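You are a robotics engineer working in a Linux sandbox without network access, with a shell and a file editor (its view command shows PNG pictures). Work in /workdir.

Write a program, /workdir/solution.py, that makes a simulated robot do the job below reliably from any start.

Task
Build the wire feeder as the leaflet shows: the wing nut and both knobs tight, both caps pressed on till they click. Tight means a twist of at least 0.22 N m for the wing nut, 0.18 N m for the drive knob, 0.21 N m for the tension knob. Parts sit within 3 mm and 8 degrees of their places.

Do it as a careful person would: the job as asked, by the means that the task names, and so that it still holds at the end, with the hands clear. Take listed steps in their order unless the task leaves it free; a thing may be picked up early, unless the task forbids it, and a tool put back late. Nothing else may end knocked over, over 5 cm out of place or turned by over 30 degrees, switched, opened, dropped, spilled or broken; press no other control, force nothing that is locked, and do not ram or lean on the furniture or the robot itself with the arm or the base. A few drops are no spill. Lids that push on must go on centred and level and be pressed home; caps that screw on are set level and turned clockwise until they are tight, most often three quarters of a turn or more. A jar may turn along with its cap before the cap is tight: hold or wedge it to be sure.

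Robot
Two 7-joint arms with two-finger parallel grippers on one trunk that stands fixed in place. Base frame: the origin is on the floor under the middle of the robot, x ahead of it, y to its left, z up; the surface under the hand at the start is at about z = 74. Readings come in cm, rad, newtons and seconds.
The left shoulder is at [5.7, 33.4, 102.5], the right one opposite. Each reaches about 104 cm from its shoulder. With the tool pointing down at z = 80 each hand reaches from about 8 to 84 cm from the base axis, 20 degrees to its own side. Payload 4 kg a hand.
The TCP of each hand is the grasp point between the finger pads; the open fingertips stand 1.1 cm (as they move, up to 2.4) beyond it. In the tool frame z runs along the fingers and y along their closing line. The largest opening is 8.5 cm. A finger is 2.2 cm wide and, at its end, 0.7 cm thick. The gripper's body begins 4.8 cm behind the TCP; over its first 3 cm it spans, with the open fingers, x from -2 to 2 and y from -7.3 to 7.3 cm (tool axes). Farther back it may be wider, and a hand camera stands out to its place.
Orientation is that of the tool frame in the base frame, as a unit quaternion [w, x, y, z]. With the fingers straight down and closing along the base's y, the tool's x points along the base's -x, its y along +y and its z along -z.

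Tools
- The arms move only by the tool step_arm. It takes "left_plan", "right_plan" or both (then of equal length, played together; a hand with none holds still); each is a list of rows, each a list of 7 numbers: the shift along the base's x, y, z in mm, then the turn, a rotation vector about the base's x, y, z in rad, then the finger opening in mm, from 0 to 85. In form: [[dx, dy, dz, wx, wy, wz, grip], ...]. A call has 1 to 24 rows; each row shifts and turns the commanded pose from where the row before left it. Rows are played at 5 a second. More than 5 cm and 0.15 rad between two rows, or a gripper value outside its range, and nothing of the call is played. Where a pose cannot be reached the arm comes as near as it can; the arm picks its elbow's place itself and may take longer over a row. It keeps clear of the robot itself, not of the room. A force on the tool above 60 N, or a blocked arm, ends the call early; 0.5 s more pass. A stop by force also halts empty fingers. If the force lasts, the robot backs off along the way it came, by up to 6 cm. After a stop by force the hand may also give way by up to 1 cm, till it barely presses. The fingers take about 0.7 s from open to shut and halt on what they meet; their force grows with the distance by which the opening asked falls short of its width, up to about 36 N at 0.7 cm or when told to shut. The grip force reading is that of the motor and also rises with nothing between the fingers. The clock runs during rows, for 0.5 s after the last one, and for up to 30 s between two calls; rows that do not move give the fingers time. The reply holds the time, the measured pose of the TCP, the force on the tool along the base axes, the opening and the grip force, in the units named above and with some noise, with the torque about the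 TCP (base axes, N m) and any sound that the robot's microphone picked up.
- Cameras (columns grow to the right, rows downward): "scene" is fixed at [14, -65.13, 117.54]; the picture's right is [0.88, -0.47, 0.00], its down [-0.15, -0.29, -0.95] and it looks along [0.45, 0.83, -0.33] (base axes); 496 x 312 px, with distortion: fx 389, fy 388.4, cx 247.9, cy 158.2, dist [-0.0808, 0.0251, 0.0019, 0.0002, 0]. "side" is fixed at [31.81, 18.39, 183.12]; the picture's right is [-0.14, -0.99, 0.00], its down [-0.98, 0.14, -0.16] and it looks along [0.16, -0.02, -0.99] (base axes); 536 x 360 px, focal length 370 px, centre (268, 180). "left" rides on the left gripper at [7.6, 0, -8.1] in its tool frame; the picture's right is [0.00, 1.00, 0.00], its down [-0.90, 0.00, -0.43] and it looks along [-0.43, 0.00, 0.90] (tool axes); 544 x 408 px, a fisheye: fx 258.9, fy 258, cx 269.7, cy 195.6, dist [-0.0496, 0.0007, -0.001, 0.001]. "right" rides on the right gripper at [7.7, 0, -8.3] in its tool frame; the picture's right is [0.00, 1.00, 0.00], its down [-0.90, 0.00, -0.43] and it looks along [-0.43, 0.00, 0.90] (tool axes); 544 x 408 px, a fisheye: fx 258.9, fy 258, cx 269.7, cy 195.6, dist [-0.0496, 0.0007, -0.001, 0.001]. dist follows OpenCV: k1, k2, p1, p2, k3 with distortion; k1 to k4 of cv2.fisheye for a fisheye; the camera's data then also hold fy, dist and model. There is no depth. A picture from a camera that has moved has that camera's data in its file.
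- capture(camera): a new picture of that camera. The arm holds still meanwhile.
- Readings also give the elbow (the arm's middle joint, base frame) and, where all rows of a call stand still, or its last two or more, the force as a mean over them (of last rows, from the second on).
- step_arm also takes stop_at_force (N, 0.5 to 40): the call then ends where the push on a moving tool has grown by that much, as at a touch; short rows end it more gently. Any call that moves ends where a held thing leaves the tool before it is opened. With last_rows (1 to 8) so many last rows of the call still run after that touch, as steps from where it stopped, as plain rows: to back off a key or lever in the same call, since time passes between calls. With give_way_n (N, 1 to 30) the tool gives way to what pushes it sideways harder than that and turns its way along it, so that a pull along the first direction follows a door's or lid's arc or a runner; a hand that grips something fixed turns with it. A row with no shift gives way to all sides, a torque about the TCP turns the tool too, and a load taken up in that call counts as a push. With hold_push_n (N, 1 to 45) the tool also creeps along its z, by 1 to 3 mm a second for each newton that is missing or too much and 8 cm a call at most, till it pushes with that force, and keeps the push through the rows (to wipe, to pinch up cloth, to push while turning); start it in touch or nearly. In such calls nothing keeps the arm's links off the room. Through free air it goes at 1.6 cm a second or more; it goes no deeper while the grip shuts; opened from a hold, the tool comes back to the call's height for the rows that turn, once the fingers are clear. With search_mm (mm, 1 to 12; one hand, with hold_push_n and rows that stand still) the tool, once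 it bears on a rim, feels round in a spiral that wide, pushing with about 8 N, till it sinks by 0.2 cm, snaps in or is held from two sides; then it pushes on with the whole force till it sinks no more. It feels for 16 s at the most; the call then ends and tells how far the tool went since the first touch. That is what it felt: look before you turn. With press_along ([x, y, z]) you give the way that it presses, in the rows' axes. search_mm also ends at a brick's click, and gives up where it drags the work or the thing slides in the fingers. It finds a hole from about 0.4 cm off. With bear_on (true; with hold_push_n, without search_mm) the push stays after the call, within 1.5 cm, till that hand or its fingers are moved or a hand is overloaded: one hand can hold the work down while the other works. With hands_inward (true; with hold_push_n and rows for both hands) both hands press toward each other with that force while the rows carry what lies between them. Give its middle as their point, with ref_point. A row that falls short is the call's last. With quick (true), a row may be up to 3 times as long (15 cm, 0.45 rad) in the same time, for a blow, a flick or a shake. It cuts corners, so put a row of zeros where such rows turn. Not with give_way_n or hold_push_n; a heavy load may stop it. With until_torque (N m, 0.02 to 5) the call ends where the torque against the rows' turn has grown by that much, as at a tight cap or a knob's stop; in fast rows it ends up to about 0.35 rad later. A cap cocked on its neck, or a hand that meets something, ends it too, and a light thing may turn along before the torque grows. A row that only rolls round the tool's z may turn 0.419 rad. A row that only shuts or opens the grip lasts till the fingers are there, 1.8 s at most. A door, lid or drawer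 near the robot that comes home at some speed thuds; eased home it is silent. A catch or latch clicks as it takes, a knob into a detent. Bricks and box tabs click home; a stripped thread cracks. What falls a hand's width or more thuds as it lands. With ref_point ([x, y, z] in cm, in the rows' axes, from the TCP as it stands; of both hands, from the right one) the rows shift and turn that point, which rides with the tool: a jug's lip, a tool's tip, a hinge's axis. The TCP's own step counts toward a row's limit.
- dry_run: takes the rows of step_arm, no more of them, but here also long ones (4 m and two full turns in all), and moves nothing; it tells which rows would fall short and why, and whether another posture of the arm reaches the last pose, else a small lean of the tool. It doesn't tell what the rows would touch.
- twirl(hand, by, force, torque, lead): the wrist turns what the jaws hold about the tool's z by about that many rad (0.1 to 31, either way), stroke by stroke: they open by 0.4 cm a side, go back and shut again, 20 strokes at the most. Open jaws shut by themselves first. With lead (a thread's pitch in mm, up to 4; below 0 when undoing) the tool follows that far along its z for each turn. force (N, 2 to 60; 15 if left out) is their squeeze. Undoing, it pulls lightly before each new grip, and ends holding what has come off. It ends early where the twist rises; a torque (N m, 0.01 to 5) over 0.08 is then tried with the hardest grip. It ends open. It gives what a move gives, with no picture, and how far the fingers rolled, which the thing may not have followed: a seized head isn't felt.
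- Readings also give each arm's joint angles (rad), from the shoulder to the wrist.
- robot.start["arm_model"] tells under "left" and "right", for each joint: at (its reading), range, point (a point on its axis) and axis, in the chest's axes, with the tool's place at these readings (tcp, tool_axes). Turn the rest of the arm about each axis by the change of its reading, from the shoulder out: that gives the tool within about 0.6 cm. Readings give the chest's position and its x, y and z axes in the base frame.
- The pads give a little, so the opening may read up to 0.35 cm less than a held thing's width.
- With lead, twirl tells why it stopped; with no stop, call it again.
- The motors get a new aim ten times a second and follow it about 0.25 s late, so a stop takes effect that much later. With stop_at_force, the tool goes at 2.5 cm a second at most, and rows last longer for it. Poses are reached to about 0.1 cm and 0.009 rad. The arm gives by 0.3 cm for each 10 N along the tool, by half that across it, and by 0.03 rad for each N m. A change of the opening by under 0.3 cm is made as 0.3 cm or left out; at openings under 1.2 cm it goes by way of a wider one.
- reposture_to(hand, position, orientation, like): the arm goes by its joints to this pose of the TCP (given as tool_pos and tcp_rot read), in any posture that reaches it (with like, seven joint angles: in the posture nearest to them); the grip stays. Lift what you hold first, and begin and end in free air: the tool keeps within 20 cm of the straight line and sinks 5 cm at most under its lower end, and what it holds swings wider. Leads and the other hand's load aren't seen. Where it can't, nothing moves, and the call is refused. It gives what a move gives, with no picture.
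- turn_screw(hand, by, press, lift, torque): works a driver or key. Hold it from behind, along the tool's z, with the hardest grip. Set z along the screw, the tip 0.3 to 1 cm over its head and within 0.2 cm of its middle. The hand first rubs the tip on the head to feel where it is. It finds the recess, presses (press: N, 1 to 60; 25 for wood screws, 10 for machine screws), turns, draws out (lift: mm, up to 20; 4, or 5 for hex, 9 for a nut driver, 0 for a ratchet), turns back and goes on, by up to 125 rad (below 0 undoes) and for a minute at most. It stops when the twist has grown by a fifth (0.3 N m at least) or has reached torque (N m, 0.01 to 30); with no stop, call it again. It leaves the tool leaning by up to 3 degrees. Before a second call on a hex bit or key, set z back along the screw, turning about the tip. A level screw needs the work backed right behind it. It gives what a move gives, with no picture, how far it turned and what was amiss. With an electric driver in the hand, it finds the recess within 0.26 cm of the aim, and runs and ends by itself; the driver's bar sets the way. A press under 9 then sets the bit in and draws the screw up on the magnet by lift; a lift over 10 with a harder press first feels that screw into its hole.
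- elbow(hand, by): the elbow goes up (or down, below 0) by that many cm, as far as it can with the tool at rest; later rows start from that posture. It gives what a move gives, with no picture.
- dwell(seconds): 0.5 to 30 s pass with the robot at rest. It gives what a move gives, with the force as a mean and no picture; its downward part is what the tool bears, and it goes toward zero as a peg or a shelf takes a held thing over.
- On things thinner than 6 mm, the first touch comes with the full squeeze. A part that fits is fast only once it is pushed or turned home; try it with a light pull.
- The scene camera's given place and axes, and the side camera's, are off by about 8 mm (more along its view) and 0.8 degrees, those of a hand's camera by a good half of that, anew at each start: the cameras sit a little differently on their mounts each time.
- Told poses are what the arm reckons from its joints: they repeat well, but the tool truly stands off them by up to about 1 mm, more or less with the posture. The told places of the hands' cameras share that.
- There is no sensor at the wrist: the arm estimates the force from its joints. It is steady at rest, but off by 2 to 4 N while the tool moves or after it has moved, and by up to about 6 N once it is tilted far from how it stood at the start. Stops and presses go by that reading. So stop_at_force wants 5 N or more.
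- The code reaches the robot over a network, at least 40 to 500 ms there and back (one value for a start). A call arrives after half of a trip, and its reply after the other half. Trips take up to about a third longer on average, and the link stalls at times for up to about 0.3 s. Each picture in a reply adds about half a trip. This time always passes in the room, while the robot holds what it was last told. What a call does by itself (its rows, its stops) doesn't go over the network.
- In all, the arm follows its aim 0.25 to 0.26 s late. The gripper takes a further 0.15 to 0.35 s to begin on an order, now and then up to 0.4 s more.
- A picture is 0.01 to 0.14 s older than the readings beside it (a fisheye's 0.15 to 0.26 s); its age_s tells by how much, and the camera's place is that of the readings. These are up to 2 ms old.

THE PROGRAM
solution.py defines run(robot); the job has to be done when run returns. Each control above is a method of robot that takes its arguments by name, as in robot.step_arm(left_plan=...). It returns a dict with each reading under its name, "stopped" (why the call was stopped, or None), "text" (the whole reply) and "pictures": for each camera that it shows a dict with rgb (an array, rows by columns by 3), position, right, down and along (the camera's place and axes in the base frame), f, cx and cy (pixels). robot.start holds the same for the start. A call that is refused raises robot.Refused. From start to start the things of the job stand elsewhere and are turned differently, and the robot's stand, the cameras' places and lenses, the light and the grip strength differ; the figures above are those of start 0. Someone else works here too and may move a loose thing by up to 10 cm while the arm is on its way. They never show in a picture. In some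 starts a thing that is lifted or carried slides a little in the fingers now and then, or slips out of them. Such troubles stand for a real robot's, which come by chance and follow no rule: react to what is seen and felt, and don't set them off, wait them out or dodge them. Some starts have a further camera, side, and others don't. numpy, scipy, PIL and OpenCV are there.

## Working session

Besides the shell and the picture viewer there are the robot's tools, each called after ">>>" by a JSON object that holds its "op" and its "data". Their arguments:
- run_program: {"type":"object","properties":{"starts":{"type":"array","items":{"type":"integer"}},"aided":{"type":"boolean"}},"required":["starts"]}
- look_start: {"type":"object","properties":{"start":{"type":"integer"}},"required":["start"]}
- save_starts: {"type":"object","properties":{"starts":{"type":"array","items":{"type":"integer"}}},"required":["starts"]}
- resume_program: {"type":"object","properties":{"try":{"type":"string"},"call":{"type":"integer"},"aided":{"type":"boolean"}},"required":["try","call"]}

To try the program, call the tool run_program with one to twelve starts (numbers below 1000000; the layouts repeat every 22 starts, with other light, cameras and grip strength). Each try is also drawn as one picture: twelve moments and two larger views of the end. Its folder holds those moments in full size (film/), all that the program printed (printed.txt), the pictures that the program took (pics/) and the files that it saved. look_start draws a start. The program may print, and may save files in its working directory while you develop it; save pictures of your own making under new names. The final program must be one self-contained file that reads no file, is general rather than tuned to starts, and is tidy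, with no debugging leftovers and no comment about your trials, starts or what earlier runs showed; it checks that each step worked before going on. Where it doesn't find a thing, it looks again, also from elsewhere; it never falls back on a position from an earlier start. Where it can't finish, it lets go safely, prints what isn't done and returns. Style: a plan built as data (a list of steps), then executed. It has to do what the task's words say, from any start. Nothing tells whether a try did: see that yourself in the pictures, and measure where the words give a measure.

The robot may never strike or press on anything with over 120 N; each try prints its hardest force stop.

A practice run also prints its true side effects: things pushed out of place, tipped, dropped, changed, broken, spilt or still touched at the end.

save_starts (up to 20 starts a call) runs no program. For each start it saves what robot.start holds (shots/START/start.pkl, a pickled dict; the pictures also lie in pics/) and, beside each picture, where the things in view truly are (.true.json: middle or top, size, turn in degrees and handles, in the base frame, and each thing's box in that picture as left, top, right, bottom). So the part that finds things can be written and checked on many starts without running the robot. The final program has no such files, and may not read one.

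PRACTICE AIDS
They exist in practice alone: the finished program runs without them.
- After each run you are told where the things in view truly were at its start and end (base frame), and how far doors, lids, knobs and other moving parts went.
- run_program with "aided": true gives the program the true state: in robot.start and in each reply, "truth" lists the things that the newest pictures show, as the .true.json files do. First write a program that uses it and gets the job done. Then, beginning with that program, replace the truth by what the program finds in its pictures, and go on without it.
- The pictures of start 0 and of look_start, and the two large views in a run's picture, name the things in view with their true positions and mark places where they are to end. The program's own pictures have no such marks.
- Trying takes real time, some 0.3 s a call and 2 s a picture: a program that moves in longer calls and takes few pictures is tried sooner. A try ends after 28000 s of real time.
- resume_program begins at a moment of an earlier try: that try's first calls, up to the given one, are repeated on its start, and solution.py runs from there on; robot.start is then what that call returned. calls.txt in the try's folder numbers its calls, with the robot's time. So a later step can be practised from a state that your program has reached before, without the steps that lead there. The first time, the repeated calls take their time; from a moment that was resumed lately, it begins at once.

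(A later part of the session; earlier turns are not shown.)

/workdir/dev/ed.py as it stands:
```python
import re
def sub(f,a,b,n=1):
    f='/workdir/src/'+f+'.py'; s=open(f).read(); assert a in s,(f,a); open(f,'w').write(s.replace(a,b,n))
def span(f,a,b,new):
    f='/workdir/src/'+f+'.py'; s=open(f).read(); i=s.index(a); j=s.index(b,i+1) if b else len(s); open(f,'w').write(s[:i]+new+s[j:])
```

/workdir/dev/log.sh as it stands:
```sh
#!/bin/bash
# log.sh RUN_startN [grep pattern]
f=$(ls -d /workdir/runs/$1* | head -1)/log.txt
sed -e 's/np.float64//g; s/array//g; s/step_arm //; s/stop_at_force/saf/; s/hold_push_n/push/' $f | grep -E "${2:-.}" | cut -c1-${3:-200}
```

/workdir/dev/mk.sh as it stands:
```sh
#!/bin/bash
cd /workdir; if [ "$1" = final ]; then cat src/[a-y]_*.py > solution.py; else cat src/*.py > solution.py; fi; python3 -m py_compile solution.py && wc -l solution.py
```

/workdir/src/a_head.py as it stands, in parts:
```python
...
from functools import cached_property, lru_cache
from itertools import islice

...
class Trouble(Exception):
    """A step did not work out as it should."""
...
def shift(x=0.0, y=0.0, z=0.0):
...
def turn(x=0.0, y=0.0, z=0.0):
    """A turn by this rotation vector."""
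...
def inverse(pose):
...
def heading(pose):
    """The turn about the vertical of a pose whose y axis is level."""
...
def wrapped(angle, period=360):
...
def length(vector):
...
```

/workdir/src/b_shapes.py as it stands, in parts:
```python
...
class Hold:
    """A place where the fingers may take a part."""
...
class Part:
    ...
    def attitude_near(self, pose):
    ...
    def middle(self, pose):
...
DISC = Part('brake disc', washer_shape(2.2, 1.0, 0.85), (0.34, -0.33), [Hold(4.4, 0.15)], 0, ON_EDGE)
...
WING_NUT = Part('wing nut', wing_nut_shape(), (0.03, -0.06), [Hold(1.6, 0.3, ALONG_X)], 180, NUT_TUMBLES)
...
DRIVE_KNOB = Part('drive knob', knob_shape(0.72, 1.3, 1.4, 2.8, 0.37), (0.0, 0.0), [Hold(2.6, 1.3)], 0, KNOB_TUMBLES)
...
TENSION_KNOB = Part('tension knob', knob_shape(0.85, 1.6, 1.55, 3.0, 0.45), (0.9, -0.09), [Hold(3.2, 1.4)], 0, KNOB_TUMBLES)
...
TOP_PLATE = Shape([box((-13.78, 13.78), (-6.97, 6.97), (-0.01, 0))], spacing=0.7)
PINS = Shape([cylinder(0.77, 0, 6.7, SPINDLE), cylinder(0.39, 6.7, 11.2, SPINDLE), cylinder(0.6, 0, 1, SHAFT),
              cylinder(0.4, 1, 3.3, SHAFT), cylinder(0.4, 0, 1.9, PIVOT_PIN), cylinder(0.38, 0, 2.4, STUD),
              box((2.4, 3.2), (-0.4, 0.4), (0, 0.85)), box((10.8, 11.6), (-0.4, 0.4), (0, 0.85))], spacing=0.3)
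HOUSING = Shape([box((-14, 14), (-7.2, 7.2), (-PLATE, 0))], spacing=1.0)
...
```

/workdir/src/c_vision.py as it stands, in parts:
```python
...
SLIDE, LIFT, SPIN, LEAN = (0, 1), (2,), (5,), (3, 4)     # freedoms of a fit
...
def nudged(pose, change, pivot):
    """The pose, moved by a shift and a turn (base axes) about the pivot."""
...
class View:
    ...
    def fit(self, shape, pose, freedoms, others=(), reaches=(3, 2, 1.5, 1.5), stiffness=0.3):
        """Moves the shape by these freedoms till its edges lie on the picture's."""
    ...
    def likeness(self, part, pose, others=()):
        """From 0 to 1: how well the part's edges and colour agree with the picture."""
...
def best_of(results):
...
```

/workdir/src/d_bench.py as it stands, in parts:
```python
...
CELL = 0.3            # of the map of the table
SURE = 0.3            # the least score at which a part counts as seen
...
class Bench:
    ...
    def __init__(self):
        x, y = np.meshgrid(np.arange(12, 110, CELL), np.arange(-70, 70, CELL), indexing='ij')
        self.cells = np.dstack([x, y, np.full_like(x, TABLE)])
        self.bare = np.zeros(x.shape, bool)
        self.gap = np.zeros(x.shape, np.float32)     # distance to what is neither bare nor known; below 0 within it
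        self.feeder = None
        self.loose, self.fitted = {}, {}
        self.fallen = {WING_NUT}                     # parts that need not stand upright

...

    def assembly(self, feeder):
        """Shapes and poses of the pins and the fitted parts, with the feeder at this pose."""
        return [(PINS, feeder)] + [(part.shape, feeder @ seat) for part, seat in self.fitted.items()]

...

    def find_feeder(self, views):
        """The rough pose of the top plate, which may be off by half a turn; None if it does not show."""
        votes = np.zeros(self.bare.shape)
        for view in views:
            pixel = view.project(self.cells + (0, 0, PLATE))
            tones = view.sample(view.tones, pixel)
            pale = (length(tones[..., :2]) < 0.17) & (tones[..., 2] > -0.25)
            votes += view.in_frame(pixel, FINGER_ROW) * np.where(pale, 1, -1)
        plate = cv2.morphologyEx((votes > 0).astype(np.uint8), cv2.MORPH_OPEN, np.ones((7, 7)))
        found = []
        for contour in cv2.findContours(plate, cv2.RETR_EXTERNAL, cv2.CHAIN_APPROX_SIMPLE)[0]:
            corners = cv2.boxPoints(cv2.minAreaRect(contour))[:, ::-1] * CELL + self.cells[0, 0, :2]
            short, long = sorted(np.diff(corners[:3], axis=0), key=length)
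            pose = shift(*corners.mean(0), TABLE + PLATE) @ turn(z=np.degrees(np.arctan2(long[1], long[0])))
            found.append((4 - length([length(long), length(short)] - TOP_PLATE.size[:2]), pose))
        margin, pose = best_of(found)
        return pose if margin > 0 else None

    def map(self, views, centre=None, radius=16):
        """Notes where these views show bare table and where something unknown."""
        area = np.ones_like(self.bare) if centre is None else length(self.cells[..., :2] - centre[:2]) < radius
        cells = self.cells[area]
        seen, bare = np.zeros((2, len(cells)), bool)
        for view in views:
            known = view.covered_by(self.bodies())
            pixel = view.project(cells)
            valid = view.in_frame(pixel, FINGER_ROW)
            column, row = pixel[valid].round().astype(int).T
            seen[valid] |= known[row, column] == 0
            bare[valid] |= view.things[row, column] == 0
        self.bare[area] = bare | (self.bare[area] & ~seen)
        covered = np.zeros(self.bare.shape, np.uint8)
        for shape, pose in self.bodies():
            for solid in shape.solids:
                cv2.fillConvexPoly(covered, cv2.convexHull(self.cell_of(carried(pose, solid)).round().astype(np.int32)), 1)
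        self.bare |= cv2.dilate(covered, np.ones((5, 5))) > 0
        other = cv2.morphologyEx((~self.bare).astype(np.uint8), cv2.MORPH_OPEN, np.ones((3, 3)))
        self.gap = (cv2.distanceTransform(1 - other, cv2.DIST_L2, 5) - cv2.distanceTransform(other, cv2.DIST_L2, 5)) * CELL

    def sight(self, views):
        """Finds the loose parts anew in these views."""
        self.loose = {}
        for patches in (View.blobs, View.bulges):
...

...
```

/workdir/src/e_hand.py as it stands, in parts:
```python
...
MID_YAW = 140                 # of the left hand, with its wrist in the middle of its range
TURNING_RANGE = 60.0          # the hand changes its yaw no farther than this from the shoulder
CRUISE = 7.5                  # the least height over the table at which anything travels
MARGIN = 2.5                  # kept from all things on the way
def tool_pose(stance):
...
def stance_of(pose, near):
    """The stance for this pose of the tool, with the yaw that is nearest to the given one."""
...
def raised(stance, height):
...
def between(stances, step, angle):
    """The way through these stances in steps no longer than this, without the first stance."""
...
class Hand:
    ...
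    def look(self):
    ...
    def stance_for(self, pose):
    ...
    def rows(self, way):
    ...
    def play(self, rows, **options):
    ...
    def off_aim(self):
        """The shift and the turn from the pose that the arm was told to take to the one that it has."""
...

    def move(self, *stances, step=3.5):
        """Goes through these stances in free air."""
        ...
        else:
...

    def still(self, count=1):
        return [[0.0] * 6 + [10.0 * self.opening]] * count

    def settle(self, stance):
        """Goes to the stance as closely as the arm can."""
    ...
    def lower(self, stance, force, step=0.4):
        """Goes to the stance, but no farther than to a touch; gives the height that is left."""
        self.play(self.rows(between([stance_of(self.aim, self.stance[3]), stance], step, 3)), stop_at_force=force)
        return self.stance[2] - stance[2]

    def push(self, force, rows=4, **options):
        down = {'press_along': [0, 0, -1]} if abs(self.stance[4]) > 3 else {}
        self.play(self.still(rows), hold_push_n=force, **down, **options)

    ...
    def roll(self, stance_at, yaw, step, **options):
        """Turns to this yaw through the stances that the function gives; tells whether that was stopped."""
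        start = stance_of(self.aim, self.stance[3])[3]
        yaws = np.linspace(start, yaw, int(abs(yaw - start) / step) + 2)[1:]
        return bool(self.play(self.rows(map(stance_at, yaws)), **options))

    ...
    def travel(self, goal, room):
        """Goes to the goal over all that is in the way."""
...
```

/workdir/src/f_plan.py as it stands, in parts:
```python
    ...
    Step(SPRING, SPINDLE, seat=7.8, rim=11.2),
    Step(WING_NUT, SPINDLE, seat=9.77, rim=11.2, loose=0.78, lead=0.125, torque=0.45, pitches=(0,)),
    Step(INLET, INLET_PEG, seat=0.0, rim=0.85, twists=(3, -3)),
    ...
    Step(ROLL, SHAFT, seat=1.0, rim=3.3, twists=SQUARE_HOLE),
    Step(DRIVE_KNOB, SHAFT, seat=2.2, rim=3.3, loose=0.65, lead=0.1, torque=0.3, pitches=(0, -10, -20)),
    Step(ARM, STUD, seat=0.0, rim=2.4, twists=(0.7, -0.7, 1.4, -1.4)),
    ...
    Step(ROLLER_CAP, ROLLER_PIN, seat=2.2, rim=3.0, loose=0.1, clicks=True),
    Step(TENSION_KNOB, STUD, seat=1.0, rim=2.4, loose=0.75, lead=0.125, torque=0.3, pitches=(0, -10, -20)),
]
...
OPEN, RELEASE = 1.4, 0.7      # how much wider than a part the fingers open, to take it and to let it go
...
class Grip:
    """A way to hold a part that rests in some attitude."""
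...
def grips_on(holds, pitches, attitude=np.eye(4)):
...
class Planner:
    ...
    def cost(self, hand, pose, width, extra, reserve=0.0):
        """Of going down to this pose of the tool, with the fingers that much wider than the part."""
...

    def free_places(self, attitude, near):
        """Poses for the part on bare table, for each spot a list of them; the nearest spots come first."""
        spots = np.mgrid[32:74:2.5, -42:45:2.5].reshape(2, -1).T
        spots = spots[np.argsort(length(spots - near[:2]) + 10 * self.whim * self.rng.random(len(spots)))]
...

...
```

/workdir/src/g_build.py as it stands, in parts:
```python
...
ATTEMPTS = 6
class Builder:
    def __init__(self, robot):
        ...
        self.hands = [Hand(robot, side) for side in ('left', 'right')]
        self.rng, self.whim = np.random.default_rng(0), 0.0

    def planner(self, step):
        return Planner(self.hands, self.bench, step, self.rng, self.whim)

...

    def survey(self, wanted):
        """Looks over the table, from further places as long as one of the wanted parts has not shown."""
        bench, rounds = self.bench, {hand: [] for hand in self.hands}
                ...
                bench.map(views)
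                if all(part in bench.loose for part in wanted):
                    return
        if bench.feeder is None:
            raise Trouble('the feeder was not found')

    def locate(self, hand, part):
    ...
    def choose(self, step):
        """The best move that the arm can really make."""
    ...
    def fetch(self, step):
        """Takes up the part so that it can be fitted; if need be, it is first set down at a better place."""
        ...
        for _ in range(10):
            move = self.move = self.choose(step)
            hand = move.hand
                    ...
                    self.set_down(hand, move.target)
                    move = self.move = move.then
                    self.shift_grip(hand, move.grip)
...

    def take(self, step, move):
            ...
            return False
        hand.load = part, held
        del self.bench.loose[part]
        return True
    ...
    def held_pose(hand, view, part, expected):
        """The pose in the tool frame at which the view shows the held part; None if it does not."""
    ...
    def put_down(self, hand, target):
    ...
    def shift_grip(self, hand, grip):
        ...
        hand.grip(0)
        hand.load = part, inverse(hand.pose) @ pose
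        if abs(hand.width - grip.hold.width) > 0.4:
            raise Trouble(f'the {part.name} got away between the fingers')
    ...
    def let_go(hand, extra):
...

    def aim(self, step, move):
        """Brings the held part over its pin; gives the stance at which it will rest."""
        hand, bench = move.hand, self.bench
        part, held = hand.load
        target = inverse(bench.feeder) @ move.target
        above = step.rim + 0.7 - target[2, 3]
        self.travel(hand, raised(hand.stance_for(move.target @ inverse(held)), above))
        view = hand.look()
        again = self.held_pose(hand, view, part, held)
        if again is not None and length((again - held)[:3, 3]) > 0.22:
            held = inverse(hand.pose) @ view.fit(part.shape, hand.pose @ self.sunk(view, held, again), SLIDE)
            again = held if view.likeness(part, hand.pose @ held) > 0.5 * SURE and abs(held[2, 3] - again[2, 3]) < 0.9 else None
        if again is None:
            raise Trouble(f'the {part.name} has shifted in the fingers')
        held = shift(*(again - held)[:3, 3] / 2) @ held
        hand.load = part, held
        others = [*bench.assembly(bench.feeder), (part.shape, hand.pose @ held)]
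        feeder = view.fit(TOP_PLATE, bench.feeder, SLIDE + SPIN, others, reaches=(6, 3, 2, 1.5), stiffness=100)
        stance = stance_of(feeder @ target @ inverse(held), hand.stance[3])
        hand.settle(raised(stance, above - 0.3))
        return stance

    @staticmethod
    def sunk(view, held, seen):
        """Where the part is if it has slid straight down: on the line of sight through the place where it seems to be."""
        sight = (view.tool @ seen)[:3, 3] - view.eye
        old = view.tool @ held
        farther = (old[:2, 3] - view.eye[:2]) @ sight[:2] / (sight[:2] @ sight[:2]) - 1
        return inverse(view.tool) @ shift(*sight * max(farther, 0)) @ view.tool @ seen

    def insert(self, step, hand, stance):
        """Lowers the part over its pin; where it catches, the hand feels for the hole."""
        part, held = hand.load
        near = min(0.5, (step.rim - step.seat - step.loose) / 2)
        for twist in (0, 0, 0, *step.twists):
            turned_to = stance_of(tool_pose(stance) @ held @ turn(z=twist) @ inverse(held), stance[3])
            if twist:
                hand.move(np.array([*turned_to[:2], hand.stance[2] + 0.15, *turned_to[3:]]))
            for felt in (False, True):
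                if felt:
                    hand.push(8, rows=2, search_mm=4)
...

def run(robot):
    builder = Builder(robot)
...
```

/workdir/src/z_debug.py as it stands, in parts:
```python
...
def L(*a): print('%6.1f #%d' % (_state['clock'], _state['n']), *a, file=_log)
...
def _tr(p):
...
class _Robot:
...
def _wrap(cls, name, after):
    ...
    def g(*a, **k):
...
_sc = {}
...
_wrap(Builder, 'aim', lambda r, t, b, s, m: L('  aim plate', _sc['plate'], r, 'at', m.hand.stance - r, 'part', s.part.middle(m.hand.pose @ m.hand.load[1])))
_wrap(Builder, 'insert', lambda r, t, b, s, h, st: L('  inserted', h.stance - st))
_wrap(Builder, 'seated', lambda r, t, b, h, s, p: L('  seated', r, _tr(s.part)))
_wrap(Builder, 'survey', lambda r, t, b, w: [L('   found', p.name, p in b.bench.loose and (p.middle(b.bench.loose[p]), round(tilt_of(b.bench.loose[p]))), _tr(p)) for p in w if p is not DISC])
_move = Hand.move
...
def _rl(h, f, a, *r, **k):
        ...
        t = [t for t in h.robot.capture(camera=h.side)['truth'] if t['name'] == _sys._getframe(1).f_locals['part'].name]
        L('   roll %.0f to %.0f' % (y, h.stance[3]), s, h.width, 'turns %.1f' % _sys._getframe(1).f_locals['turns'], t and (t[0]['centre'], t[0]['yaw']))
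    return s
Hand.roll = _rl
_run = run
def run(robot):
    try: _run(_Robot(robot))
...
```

View /workdir/pics/sheet.png

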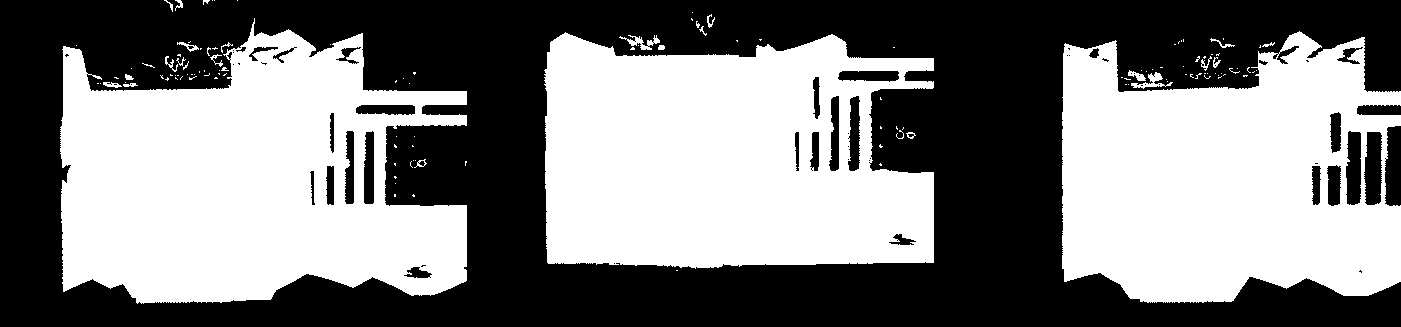

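```bash
cd /workdir; cat > /tmp/e.py <<'E'
exec(open('/workdir/dev/ed.py').read())
# bench
sub('d_bench',"""        self.feeder = None
        self.loose,""","""        self.front = 0.0                             # x of the table's near edge
        self.feeder = None
        self.loose,""")
span('d_bench',"        other = cv2.morphologyEx((~self.bare)","    def sight(","""        first = cv2.morphologyEx(self.bare.astype(np.uint8), cv2.MORPH_OPEN, np.ones((9, 9))).argmax(0)
        self.front = self.cells[int(np.median(first)), 0, 0]
        floor = np.arange(len(self.bare))[:, None] < np.minimum(first, np.median(first) + 10)
        other = cv2.morphologyEx((~self.bare & ~floor).astype(np.uint8), cv2.MORPH_OPEN, np.ones((3, 3)))
        self.gap = CELL * (cv2.distanceTransform(1 - other, cv2.DIST_L2, 5) - cv2.distanceTransform(other, cv2.DIST_L2, 5))

""")
span('d_bench',"    def assembly(","    def find_feeder(",'''    def assembly(self, without=()):
        """Shapes and poses of the pins and of the fitted parts but those named."""
        fitted = [(part.shape, self.feeder @ seat) for part, seat in self.fitted.items() if part not in without]
        return [(PINS, self.feeder), *fitted]

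    def bodies(self, without=()):
        """Shapes and poses of the feeder and of all parts but those named."""
        loose = [(part.shape, pose) for part, pose in self.loose.items() if part not in without]
        return [] if self.feeder is None else [(HOUSING, self.feeder), *self.assembly(without), *loose]

    def feeder_in(self, view, others=()):
        """The feeder's pose as this view shows it; it creeps a little as it is worked on."""
        others = [*self.assembly(), *others]
        pose = view.fit(TOP_PLATE, self.feeder, SLIDE + SPIN, others, reaches=(6, 3, 2, 1.5), stiffness=100)
        change = np.r_[(pose - self.feeder)[:3, 3], 0, 0, wrapped(heading(pose) - heading(self.feeder))]
        self.feeder = nudged(self.feeder, change / 2, self.feeder[:3, 3])
        return pose

''')
sub('f_plan',"np.mgrid[32:74:2.5,","np.mgrid[self.bench.front + 10:76:2.5,")
# hand
span('e_hand',"    def move(self","    def still(",'''    def rows_to(self, stances, step, angle):
        return self.rows(between([stance_of(self.aim, self.stance[3]), *stances], step, angle))

    def move(self, *stances, step=3.5):
        """Goes through these stances in free air, and waits till the arm is there."""
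        stopped = self.play(self.rows_to(stances, step, 7.5))
        for wait in range(6):
            miss = self.off_aim()
            if stopped:
                break
            if length(miss[:3]) < 0.2 + 0.08 * wait and length(miss[3:]) < 1 + 0.3 * wait:
                self.aim = nudged(self.aim, (0.7 if wait else 0.3) * miss, self.aim[:3, 3])
                return
            if wait == 2 and length(miss[:3]) < 2:      # a push has left the arm's own aim elsewhere
                self.aim = self.pose
                stopped = self.play(self.rows_to(stances[-1:], 1, 7.5))
            else:
                stopped = self.play(self.still(3))
        self.aim = self.pose
        raise Trouble(f'the {self.side} hand did not get to its place')

''')
sub('e_hand',"self.play(self.rows(between([stance_of(self.aim, self.stance[3]), stance], step, 3)), stop_at_force=force)","self.play(self.rows_to([stance], step, 3), stop_at_force=force)")
sub('e_hand',"        self.play(self.still(rows), hold_push_n","        return self.play(self.still(rows), hold_push_n")
sub('e_hand',"        yaws = np.linspace(start, yaw, int(abs(yaw - start) / step) + 2)[1:]\n        return bool(self.play(self.rows(map(stance_at, yaws)), **options))",
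"        yaws = np.linspace(start, yaw, int(abs(yaw - start) / step) + 2)\n        return bool(self.play(self.rows(map(stance_at, yaws)), **options))")
sub('e_hand',"CRUISE = 7.5 ","CRUISE = 5.0 ")
# plan
sub('f_plan',"""lead=0.125, torque=0.45, pitches=(0,))""","""lead=0.125, torque=0.45, pitches=(0,))""")
sub('f_plan',"lead=0.1, torque=0.3, pitches=(0, -10, -20))","lead=0.1, torque=0.3)")
sub('f_plan',"lead=0.125, torque=0.3, pitches=(0, -10, -20))","lead=0.125, torque=0.3)")
sub('f_plan',"    def free_places(",'''    def turnings(self):
        """The hands and grips that can turn the part on its thread, each with the yaws that it has room for;
        the best come first."""
        place, found = shift(*(self.bench.feeder @ self.step.pose)[:3, 3]), []
        hold = self.part.holds[0]
        for hand in self.hands:
            for pitch in self.step.pitches:
                grips = [Grip(hold, yaw, pitch, 0, np.eye(4)) for yaw in MID_YAW * hand.sign + np.arange(-110, 111, 10)]
                free = [self.cost(hand, place @ grip.pose, hold.width, OPEN, reserve=-0.5) < np.inf for grip in grips]
                runs = [[grip for grip, _ in run] for is_free, run in groupby(zip(grips, free), lambda pair: pair[1]) if is_free]
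                found += [(hand, run[0], run[-1].yaw) for run in runs if len(run) > 6]
        return sorted(found, key=lambda way: 8 * abs(way[1].pitch) + way[1].yaw - way[2] + 50 * self.whim * self.rng.random())

    def pressings(self):
        """The hands and grips with which the shut fingertips can press on the part; the best come first."""
        pose = self.bench.feeder @ self.step.pose
        grips = grips_on([Hold(0.0, self.part.shape.corners[:, 2].max())], self.step.pitches)
        ways = [(self.cost(hand, pose @ grip.pose, 0.0, 0.0), hand, grip) for grip in grips for hand in self.hands]
        return [way[1:] for way in sorted(ways, key=lambda way: way[0]) if way[0] < np.inf]

    def free_places(''')
sub('a_head',"import islice","import groupby, islice")
# build
span('g_build',"    def aim(self","def run(",'''    def aim(self, step, move):
        """Brings the held part over its pin; gives the stance at which it will rest."""
        hand, (part, held) = move.hand, move.hand.load
        target = inverse(self.bench.feeder) @ move.target
        above = step.rim + 0.7 - target[2, 3]
        self.travel(hand, raised(hand.stance_for(move.target @ inverse(held)), above))
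        view = hand.look()
        again = self.held_pose(hand, view, part, held)
        if again is None or length((again - held)[:3, 3]) > 0.45:
            raise Trouble(f'the {part.name} has shifted in the fingers')
        held = shift(*0.65 * (again - held)[:3, 3]) @ held
        hand.load = part, held
        feeder = self.bench.feeder_in(view, [(part.shape, hand.pose @ held)])
        stance = stance_of(feeder @ target @ inverse(held), hand.stance[3])
        hand.settle(raised(stance, above - 0.3))
        return stance

    @staticmethod
    def insert(step, hand, stance):
        """Lowers the part over its pin; where it catches, the hand feels for the hole."""
        part, held = hand.load
        depth = step.rim - step.seat - step.loose

        def goes_down(over, slack=0.0):
            goal = np.array([*over[:2], stance[2] - 0.25, *twisted[3:]])
            return any(hand.lower(goal, force=7, step=0.3) < 0.25 + min(0.5, depth / 2) + slack for _ in range(2))

        for twist in (0, 0, *step.twists):
            twisted = stance_of(tool_pose(stance) @ held @ turn(z=twist) @ inverse(held), stance[3])
            if twist:
                hand.move(np.array([*twisted[:2], hand.stance[2] + 0.15, *twisted[3:]]))
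            if goes_down(twisted):
                return
            sank = hand.push(8, rows=2, search_mm=4)
            if goes_down(hand.stance, 0.3 if sank else 0.0):
                return
        raise Trouble(f'the {part.name} would not go on')

    def place(self, step):
        """Puts the part on its pin; gives the hand that did it."""
        move = self.fetch(step)
        hand = move.hand
        stance = self.aim(step, move)
        self.clicked = hand.clicked = False
        self.insert(step, hand, stance)
        self.bench.fitted[step.part] = step.pose @ turn(z=heading(move.target) - heading(self.bench.feeder))
        self.let_go(hand, RELEASE)
        hand.move(raised(hand.stance, 5), step=1)
        return hand

    def on_pin(self, hand, step):
        """The pose at which the part shows on its pin, from where the hand is; None if it does not."""
        view, part = hand.look(), step.part
        seat = self.bench.feeder_in(view) @ step.pose
        poses = [seat @ shift(z=z) @ turn(z=yaw) for z in np.arange(-0.1, step.loose + 0.35, 0.15)
                 for yaw in (range(0, 180, 6) if part is WING_NUT else (0,))]
        score, pose = best_of((view.likeness(part, pose), pose) for pose in poses)
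        return pose if score > 0.7 * SURE else None

    def come_over(self, hand, step, grip):
        """Brings the hand over the part on its pin; gives the part's pose."""
        self.travel(hand, raised(hand.stance_for(shift(*(self.bench.feeder @ step.pose)[:3, 3]) @ grip.pose), 5))
        pose = self.on_pin(hand, step)
        if pose is None:
            raise Trouble(f'the {step.part.name} does not show on its pin')
        return pose

    def tighten(self, step):
        """Turns the part clockwise, stroke by stroke, till it has twice resisted right from a fresh grip."""
        part, ways = step.part, self.planner(step).turnings()
        if not ways:
            raise Trouble(f'no hand has room to turn the {part.name}')
        hand, grip, last_yaw = ways[0]
        hand.opening = grip.hold.width + OPEN
        pose = self.come_over(hand, step, replace(grip, yaw=last_yaw - 30))
        top, expected = (self.bench.feeder @ step.pose)[2, 3] + step.loose, step.loose / step.lead
        resisted, fast = 0, 8 if grip.pitch else 20

        def stance_at(yaw):
            return stance_of(shift(*pose[:2, 3], top - step.lead * min(self.turns, expected)) @ replace(grip, yaw=yaw).pose, yaw)

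        def first_yaw(across):
            """The wings have to lie along the pads."""
            return last_yaw - (last_yaw - across) % 180 if part is WING_NUT else last_yaw

        start = first_yaw(heading(pose) + 90)
        hand.move(raised(stance_at(start), 4))
        if hand.lower(stance_at(start), force=9) > 0.25:
            raise Trouble(f'the fingers did not get round the {part.name}')
        for _ in range(int(360 * (expected + 3) / min(last_yaw - grip.yaw, 180)) + 4):
            hand.settle(stance_at(start))
            hand.grip(0)
            if abs(hand.width - grip.hold.width) > 0.4:
                raise Trouble(f'the fingers did not get hold of the {part.name}')
            near_end = self.turns > expected - 1.7
            speed = 2.5 if part is WING_NUT and (near_end or resisted) else fast / 2 if near_end else fast
            resists = start > grip.yaw + 5 and hand.roll(stance_at, grip.yaw, speed, until_torque=step.torque)
            self.turns += (start - hand.stance[3]) / 360
            resisted = resisted + 1 if resists and start - hand.stance[3] < 45 else 0
            if resisted and part is not WING_NUT:        # the pads slip on a knob before anything is strained
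                hand.roll(stance_at, max(hand.stance[3] - 60, grip.yaw), 5)
            hand.grip(grip.hold.width + OPEN)
            if resisted >= 2 and self.turns > expected / 2:
                self.bench.fitted[part] = step.pose @ turn(z=hand.stance[3] + 90 - heading(self.bench.feeder))
                hand.move(raised(hand.stance, 5), step=1)
                return hand
            start = first_yaw(hand.stance[3])
            hand.roll(stance_at, start + 4, fast)
        raise Trouble(f'the {part.name} did not come tight')

    def press(self, step):
        """Presses the cap home with the shut fingertips."""
        ways = self.planner(step).pressings()
        if not ways:
            raise Trouble(f'no hand has room to press the {step.part.name}')
        hand, grip = ways[0]
        hand.opening = 3.0
        pose = self.come_over(hand, step, replace(grip, yaw=grip.yaw + heading(self.bench.feeder)))
        on_top = stance_of(shift(*pose[:2, 3] - (self.bench.feeder @ step.pose)[:2, 3]) @ self.bench.feeder @ step.pose @ grip.pose, hand.stance[3])
        hand.grip(0)
        hand.settle(raised(on_top, 1.2))
        hand.lower(raised(on_top, -0.3), force=7, step=0.3)
        for force in (15, 22, 30, 38):
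            hand.push(force)
            if any(hand.clicked for hand in self.hands):
                hand.move(raised(on_top, 5), step=1)
                hand.grip(3.0)
                return hand
        raise Trouble(f'the {step.part.name} did not click')

    def recover(self, step):
        """Frees the hands of what they hold or touch."""
        self.bench.fallen.add(step.part)
        for hand in self.hands:
            if hand.load and hand.width > 0.5:
                part, held = hand.load
                hand.move(raised(hand.stance, 0.5))
                planner, attitude = self.planner(step), part.attitude_near(hand.pose @ held)
                moves = (planner.moves([(0, hand, self.grip)], places) for places in planner.free_places(attitude, hand.stance))
                self.put_down(hand, next(found[0] for found in moves if found).target)
            elif hand.opening < hand.width - 0.5:
                self.let_go(hand, RELEASE)
            hand.load = None
            hand.move(raised(hand.stance, 2), step=1)

    def carry_out(self, step):
        """Does the step and checks it, with several attempts; tells whether it is done."""
        part, self.turns = step.part, 0.0
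        for attempt in range(ATTEMPTS):
            self.whim = 0.7 * attempt
            try:
                if attempt:
                    self.recover(step)
                if part not in self.bench.fitted and part not in self.bench.loose:
                    self.survey([part])
                hand = None if part in self.bench.fitted else self.place(step)
                if step.lead:
                    hand = self.tighten(step)
                if step.clicks:
                    hand = self.press(step)
                if hand and self.on_pin(hand, step) is None:
                    print(f'the {part.name} does not show in its seat')
                return True
            except (Trouble, self.robot.Refused) as trouble:
                print(trouble)
        return False


''')
sub('g_build',"""                if all(part in bench.loose for part in wanted):
                    return
        if bench.feeder is None:
            raise Trouble('the feeder was not found')
""","""                if part in bench.loose:
                    return
        raise Trouble(f'the {"feeder" if bench.feeder is None else part.name} was not found')
""")
sub('g_build',"def survey(self, wanted):","def survey(self, part):")
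sub('g_build',"as long as one of the wanted parts has not shown","as long as this part has not shown")
sub('g_build',"self.survey([part])","self.survey(part)")
sub('g_build',"move = self.move = self.choose(step)","move = self.choose(step)")
sub('g_build',"move = self.move = move.then","move = move.then")
sub('g_build',"        hand.load = part, held\n        del self.bench.loose[part]","        hand.load, self.grip = (part, held), grip\n        del self.bench.loose[part]")
sub('g_build',"        hand.load = part, inverse(hand.pose) @ pose\n","        hand.load, self.grip = (part, inverse(hand.pose) @ pose), grip\n")
sub('g_build',"        self.clicked = hand.clicked = False\n","        for each in self.hands:\n            each.clicked = False\n")
sub('g_build',"np.random.default_rng(0), 0.0\n","np.random.default_rng(0), 0.0\n        self.grip = None        # by which a part was last taken\n        self.turns = 0.0        # that the part of this step has been given\n")
# debug
sub('z_debug',"_wrap(Builder, 'insert', lambda r, t, b, s, h, st: L('  inserted', h.stance - st))","_wrap(Builder, 'insert', lambda r, t, s, h, st: L('  inserted', h.stance - st))\nBuilder.insert = staticmethod(Builder.insert)")
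sub('z_debug',"_wrap(Builder, 'seated', lambda r, t, b, h, s, p: L('  seated', r, _tr(s.part)))","_wrap(Builder, 'on_pin', lambda r, t, b, h, s: L('  on_pin', _sc['best'], r is not None and (s.part.middle(r), round(heading(r))), _sc['plate'], _tr(s.part)))\n_bo = best_of\ndef best_of(x):\n    r = _bo(x); _sc['best'] = round(r[0], 2); return r\n_wrap(Planner, 'turnings', lambda r, t, p: L('  turnings', [(h.side, g.pitch, g.yaw, y) for h, g, y in r[:2]]))\n_wrap(Builder, 'tighten', lambda r, t, b, s: L('  tightened %.2f' % b.turns, _tr(s.part)))\n_wrap(Builder, 'press', lambda r, t, b, s: L('  pressed', r.side, r.stance))")
sub('z_debug',"for p in w if p is not DISC])","for p in [w] if p is not DISC])")
sub('z_debug',"_sys._getframe(1).f_locals['turns']","_sys._getframe(1).f_locals['self'].turns")
sub('z_debug',"_run = run\n","_print = print\ndef print(*a, **k):\n    _print(*a, **k)\n    if not k: L('!!', *a)\n_run = run\n")
E
python3 /tmp/e.py; dev/mk.sh; grep -n "assembly(" src/*.py
```

```text
1682 solution.py
src/d_bench.py:33:    def assembly(self, without=()):
src/d_bench.py:41:        return [] if self.feeder is None else [(HOUSING, self.feeder), *self.assembly(without), *loose]
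src/d_bench.py:45:        others = [*self.assembly(), *others]
```

```bash
cd /workdir; cat > /tmp/e.py <<'E'
exec(open('/workdir/dev/ed.py').read())
sub('f_plan',"        pose = self.bench.feeder @ self.step.pose\n        grips = grips_on([Hold(0.0","        pose = shift(*(self.bench.feeder @ self.step.pose)[:3, 3])\n        grips = grips_on([Hold(0.0")
span('g_build',"        pose = self.come_over(hand, step, replace(grip, yaw=grip.yaw + heading","        hand.grip(0)\n        hand.settle(raised(on_top","""        pose = self.come_over(hand, step, grip)
        on_top = hand.stance_for(shift(*pose[:2, 3], self.bench.feeder[2, 3] + step.seat) @ grip.pose)
""")
sub('g_build',"hand.opening = grip.hold.width + OPEN\n        pose = self.come_over","hand.opening = wide = part.shape.size[0] + 1.2\n        pose = self.come_over")
sub('g_build',"            hand.grip(grip.hold.width + OPEN)\n            if resisted >= 2","            hand.grip(wide)\n            if resisted >= 2")
sub('g_build',"if abs(hand.width - grip.hold.width) > 0.4:\n                raise Trouble(f'the fingers did not get hold","if hand.width < grip.hold.width - 0.4:\n                raise Trouble(f'the fingers did not get hold")
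sub('g_build',"top, expected = (self.bench.feeder @ step.pose)[2, 3] + step.loose,","top, expected = self.bench.feeder[2, 3] + step.seat + step.loose,")
E
python3 /tmp/e.py; dev/mk.sh; python3 - <<'E'
exec(open('/workdir/dev/lib.py').read())
print([(p.name,p.shape.size) for p in (WING_NUT,DRIVE_KNOB,TENSION_KNOB)])
E
```

```text
1682 solution.py
[('wing nut', array([3.6, 2. , 1.6])), ('drive knob', array([2.8 , 2.6 , 2.59])), ('tension knob', array([3.2 , 3.18, 3.  ]))]
```

>>> {"op": "run_program", "data": {"starts": [0,16,1,2], "aided": true}}

```text
start 0: the program ran to its end; ended at 451 s after 258 calls; force stops 0; side effects: none; picture: runs/024_start0/film.png
truly, at the start (base frame, cm): brake disc middle [40.3, 30.3, 74.5], turned -179.0 degrees; small wire spool middle [56.2, 44.1, 76.9], turned -16.0 degrees; spool washer middle [69.3, 25.9, 74.5], turned -46.0 degrees; brake spring middle [46.9, 13.7, 75.0], turned 3.0 degrees; inlet guide middle [67.0, -16.9, 75.3], turned -168.0 degrees; outlet guide middle [48.8, -5.3, 75.3], turned -91.0 degrees; shaft spacer middle [44.7, 5.2, 74.5], turned 1.0 degrees; drive roll middle [52.6, -12.9, 74.6], turned 166.0 degrees; pressure arm middle [75.1, 13.4, 75.5], turned 118.0 degrees; pressure roller middle [63.0, -10.1, 74.6], turned 114.0 degrees; wing nut middle [66.9, 37.9, 74.8], turned 132.0 degrees; drive knob middle [69.9, -10.5, 75.4], turned 75.0 degrees; roller cap middle [71.2, 1.2, 74.7], turned -7.0 degrees; pivot cap middle [34.8, -2.1, 74.8], turned -73.0 degrees; tension knob middle [78.2, -13.6, 75.5], turned 135.0 degrees; feeder base middle [57.0, 14.0, 82.0], turned -90.0 degrees
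truly, at the end (base frame, cm): brake disc middle [57.0, 21.4, 79.3], turned 165.0 degrees; small wire spool middle [57.0, 21.5, 82.7], turned -31.0 degrees; spool washer middle [57.0, 21.4, 86.1], turned -61.0 degrees; brake spring middle [57.0, 21.4, 87.6], turned -28.0 degrees; inlet guide middle [67.0, -16.9, 75.3], turned -168.0 degrees; outlet guide middle [48.8, -5.3, 75.3], turned -91.0 degrees; shaft spacer middle [44.7, 5.2, 74.5], turned 1.0 degrees; drive roll middle [52.6, -12.9, 74.6], turned 166.0 degrees; pressure arm middle [75.1, 13.4, 75.5], turned 118.0 degrees; pressure roller middle [63.0, -10.1, 74.6], turned 114.0 degrees; wing nut middle [60.1, 33.2, 75.0], turned -144.0 degrees; drive knob middle [69.9, -10.5, 75.4], turned 75.0 degrees; roller cap middle [71.2, 1.2, 74.7], turned -7.0 degrees; pivot cap middle [34.8, -2.1, 74.8], turned -73.0 degrees; tension knob middle [78.2, -13.6, 75.5], turned 135.0 degrees; magnet middle [47.5, 57.0, 75.7], turned -90.0 degrees
the wing nut has shifted in the fingers
the wing nut is not where it was
no way to take the wing nut was found
no way to take the wing nut was found
no way to take the wing nut was found
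no way to take the wing nut was found
Not done: wing nut, inlet guide, outlet guide, shaft spacer, drive roll, drive knob, pressure arm, pressure roller, pivot cap, roller cap, tension knob

start 16: the program ran to its end; ended at 764 s after 327 calls; force stops 0; side effects: none; picture: runs/024_start16/film.png
truly, at the start (base frame, cm): brake disc middle [77.7, 29.2, 74.5], turned -24.0 degrees; small wire spool middle [52.8, 31.9, 76.9], turned 1.0 degrees; spool washer middle [86.4, 35.0, 74.5], turned -99.0 degrees; brake spring middle [67.0, 36.2, 75.0], turned -153.0 degrees; inlet guide middle [85.1, 3.0, 75.3], turned 12.0 degrees; outlet guide middle [43.4, -14.9, 75.3], turned 138.0 degrees; shaft spacer middle [74.8, -22.3, 74.5], turned 46.0 degrees; drive roll middle [44.4, -20.8, 74.6], turned -165.0 degrees; pressure arm middle [52.0, -1.2, 75.5], turned -72.0 degrees; pressure roller middle [61.0, -11.0, 74.6], turned 158.0 degrees; wing nut middle [87.2, 18.5, 74.8], turned 54.0 degrees; drive knob middle [52.8, 22.3, 75.4], turned 113.0 degrees; roller cap middle [48.7, 7.3, 74.7], turned -93.0 degrees; pivot cap middle [67.3, -11.6, 74.8], turned -133.0 degrees; tension knob middle [79.2, 12.9, 75.5], turned -107.0 degrees; magnet middle [57.5, 52.0, 75.7], turned -90.0 degrees
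truly, at the end (base frame, cm): brake disc middle [67.0, 16.5, 79.3], turned -9.0 degrees; small wire spool middle [67.0, 16.6, 82.7], turned -15.0 degrees; spool washer middle [67.0, 16.5, 86.1], turned -120.0 degrees; brake spring middle [67.0, 16.5, 87.6], turned -138.0 degrees; inlet guide middle [85.1, 3.0, 75.3], turned 12.0 degrees; outlet guide middle [43.4, -14.9, 75.3], turned 138.0 degrees; shaft spacer middle [74.8, -22.3, 74.5], turned 46.0 degrees; drive roll middle [44.4, -20.8, 74.6], turned -165.0 degrees; pressure arm middle [52.0, -1.2, 75.5], turned -72.0 degrees; pressure roller middle [61.0, -11.0, 74.6], turned 158.0 degrees; wing nut middle [76.0, 36.7, 75.0], turned -81.0 degrees; drive knob middle [52.8, 22.3, 75.4], turned 113.0 degrees; roller cap middle [48.7, 7.3, 74.7], turned -93.0 degrees; pivot cap middle [67.3, -11.6, 74.8], turned -133.0 degrees; tension knob middle [79.2, 12.9, 75.5], turned -107.0 degrees; magnet middle [57.5, 52.0, 75.7], turned -90.0 degrees
the wing nut got away between the fingers
the wing nut is not where it was
the wing nut is not where it was
the wing nut is not where it was
the wing nut is not where it was
the wing nut is not where it was
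Not done: wing nut, inlet guide, outlet guide, shaft spacer, drive roll, drive knob, pressure arm, pressure roller, pivot cap, roller cap, tension knob

start 1: the program ran to its end; ended at 559 s after 318 calls; force stops 0; side effects: none; picture: runs/024_start1/film.png
truly, at the start (base frame, cm): brake disc middle [41.9, 21.1, 74.5], turned -82.0 degrees; small wire spool middle [47.1, 37.3, 76.9], turned 94.0 degrees; spool washer middle [65.7, 34.5, 74.5], turned 71.0 degrees; brake spring middle [73.5, 26.1, 75.0], turned 54.0 degrees; inlet guide middle [51.5, -8.5, 75.3], turned -65.0 degrees; outlet guide middle [60.7, -8.9, 75.3], turned -53.0 degrees; shaft spacer middle [68.6, -7.7, 74.5], turned 46.0 degrees; drive roll middle [69.7, 14.7, 74.6], turned -80.0 degrees; pressure arm middle [77.5, -20.0, 75.5], turned 3.0 degrees; pressure roller middle [39.7, -5.0, 74.6], turned 17.0 degrees; wing nut middle [45.6, 9.9, 74.8], turned -156.0 degrees; drive knob middle [41.8, 0.6, 75.4], turned -66.0 degrees; roller cap middle [45.2, -14.8, 74.7], turned 12.0 degrees; pivot cap middle [71.4, 2.5, 74.8], turned 114.0 degrees; tension knob middle [66.4, -13.1, 75.5], turned 163.0 degrees; short tube middle [54.3, -23.7, 75.2], turned 0.0 degrees
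truly, at the end (base frame, cm): brake disc middle [56.0, 23.5, 79.3], turned -97.0 degrees; small wire spool middle [56.1, 23.5, 82.7], turned 76.0 degrees; spool washer middle [56.0, 23.6, 86.0], turned 63.0 degrees; brake spring middle [56.0, 23.6, 87.5], turned 61.0 degrees; inlet guide middle [51.5, -8.5, 75.3], turned -65.0 degrees; outlet guide middle [60.7, -8.9, 75.3], turned -53.0 degrees; shaft spacer middle [68.6, -7.7, 74.5], turned 46.0 degrees; drive roll middle [69.7, 14.7, 74.6], turned -80.0 degrees; pressure arm middle [77.5, -20.0, 75.5], turned 3.0 degrees; pressure roller middle [39.7, -5.0, 74.6], turned 17.0 degrees; wing nut middle [56.0, 23.5, 89.6], turned 46.0 degrees; drive knob middle [41.8, 0.6, 75.4], turned -66.0 degrees; roller cap middle [45.2, -14.8, 74.7], turned 12.0 degrees; pivot cap middle [71.4, 2.5, 74.8], turned 114.0 degrees; tension knob middle [66.4, -13.1, 75.5], turned 163.0 degrees; magnet middle [47.5, 57.0, 75.7], turned -90.0 degrees
the fingers did not get hold of the wing nut
the wing nut does not show on its pin
the wing nut does not show on its pin
the wing nut does not show on its pin
the wing nut does not show on its pin
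the wing nut does not show on its pin
Not done: wing nut, inlet guide, outlet guide, shaft spacer, drive roll, drive knob, pressure arm, pressure roller, pivot cap, roller cap, tension knob

start 2: the program ran to its end; ended at 753 s after 355 calls; force stops 0; side effects: none; picture: runs/024_start2/film.png
truly, at the start (base frame, cm): brake disc middle [75.0, 30.1, 74.5], turned -166.0 degrees; small wire spool middle [49.9, 39.0, 76.9], turned 59.0 degrees; spool washer middle [74.4, 13.9, 74.5], turned -37.0 degrees; brake spring middle [68.0, 35.3, 75.0], turned 58.0 degrees; inlet guide middle [45.2, 4.4, 75.3], turned 118.0 degrees; outlet guide middle [59.3, -15.4, 75.3], turned -4.0 degrees; shaft spacer middle [44.7, -12.6, 74.5], turned 170.0 degrees; drive roll middle [74.3, -13.5, 74.6], turned 38.0 degrees; pressure arm middle [77.8, -0.6, 75.5], turned -21.0 degrees; pressure roller middle [73.9, 7.5, 74.6], turned 122.0 degrees; wing nut middle [43.5, 14.2, 74.8], turned -170.0 degrees; drive knob middle [60.9, -8.3, 75.4], turned 103.0 degrees; roller cap middle [69.4, -17.8, 74.7], turned 54.0 degrees; pivot cap middle [81.0, 14.7, 74.8], turned -39.0 degrees; tension knob middle [50.4, -3.4, 75.5], turned -77.0 degrees; short tube middle [59.3, -23.7, 75.2], turned 0.0 degrees
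truly, at the end (base frame, cm): brake disc middle [61.2, 19.8, 79.3], turned -169.0 degrees; small wire spool middle [61.2, 19.8, 82.7], turned 37.0 degrees; spool washer middle [61.2, 19.8, 86.0], turned -67.0 degrees; brake spring middle [61.2, 19.9, 87.5], turned 61.0 degrees; inlet guide middle [45.2, 4.4, 75.3], turned 118.0 degrees; outlet guide middle [59.3, -15.4, 75.3], turned -4.0 degrees; shaft spacer middle [44.7, -12.6, 74.5], turned 170.0 degrees; drive roll middle [74.3, -13.5, 74.6], turned 38.0 degrees; pressure arm middle [77.8, -0.6, 75.5], turned -21.0 degrees; pressure roller middle [73.9, 7.5, 74.6], turned 122.0 degrees; wing nut middle [61.2, 19.8, 89.6], turned 41.0 degrees; drive knob middle [60.9, -8.3, 75.4], turned 103.0 degrees; roller cap middle [69.4, -17.8, 74.7], turned 54.0 degrees; pivot cap middle [81.0, 14.7, 74.8], turned -39.0 degrees; tension knob middle [50.4, -3.4, 75.5], turned -77.0 degrees; magnet middle [52.5, 57.0, 75.7], turned -90.0 degrees
the fingers did not get hold of the wing nut
the wing nut does not show on its pin
the fingers did not get hold of the wing nut
the left hand did not get to its place
the wing nut does not show on its pin
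the wing nut does not show on its pin
Not done: wing nut, inlet guide, outlet guide, shaft spacer, drive roll, drive knob, pressure arm, pressure roller, pivot cap, roller cap, tension knob
```

```bash
cd /workdir; for s in 0 16; do dev/log.sh 024_start$s/ . 180 | grep -vE 'dry:|saf|until_torq' | sed -n '/WING NUT/,$p' | head -32; echo; done;  dev/log.sh 024_start1/ . 170 | grep -vE 'dry:|saf' | sed -n '/WING NUT/,$p' | cut -c1-170 | awk 'NR<16 || NR>34' | head -50
```

```text
sed: can't read /workdir/runs/024_start0/all.txt/log.txt: Not a directory
sed: can't read /workdir/runs/024_start16/all.txt/log.txt: Not a directory
sed: can't read /workdir/runs/024_start1/all.txt/log.txt: Not a directory
```

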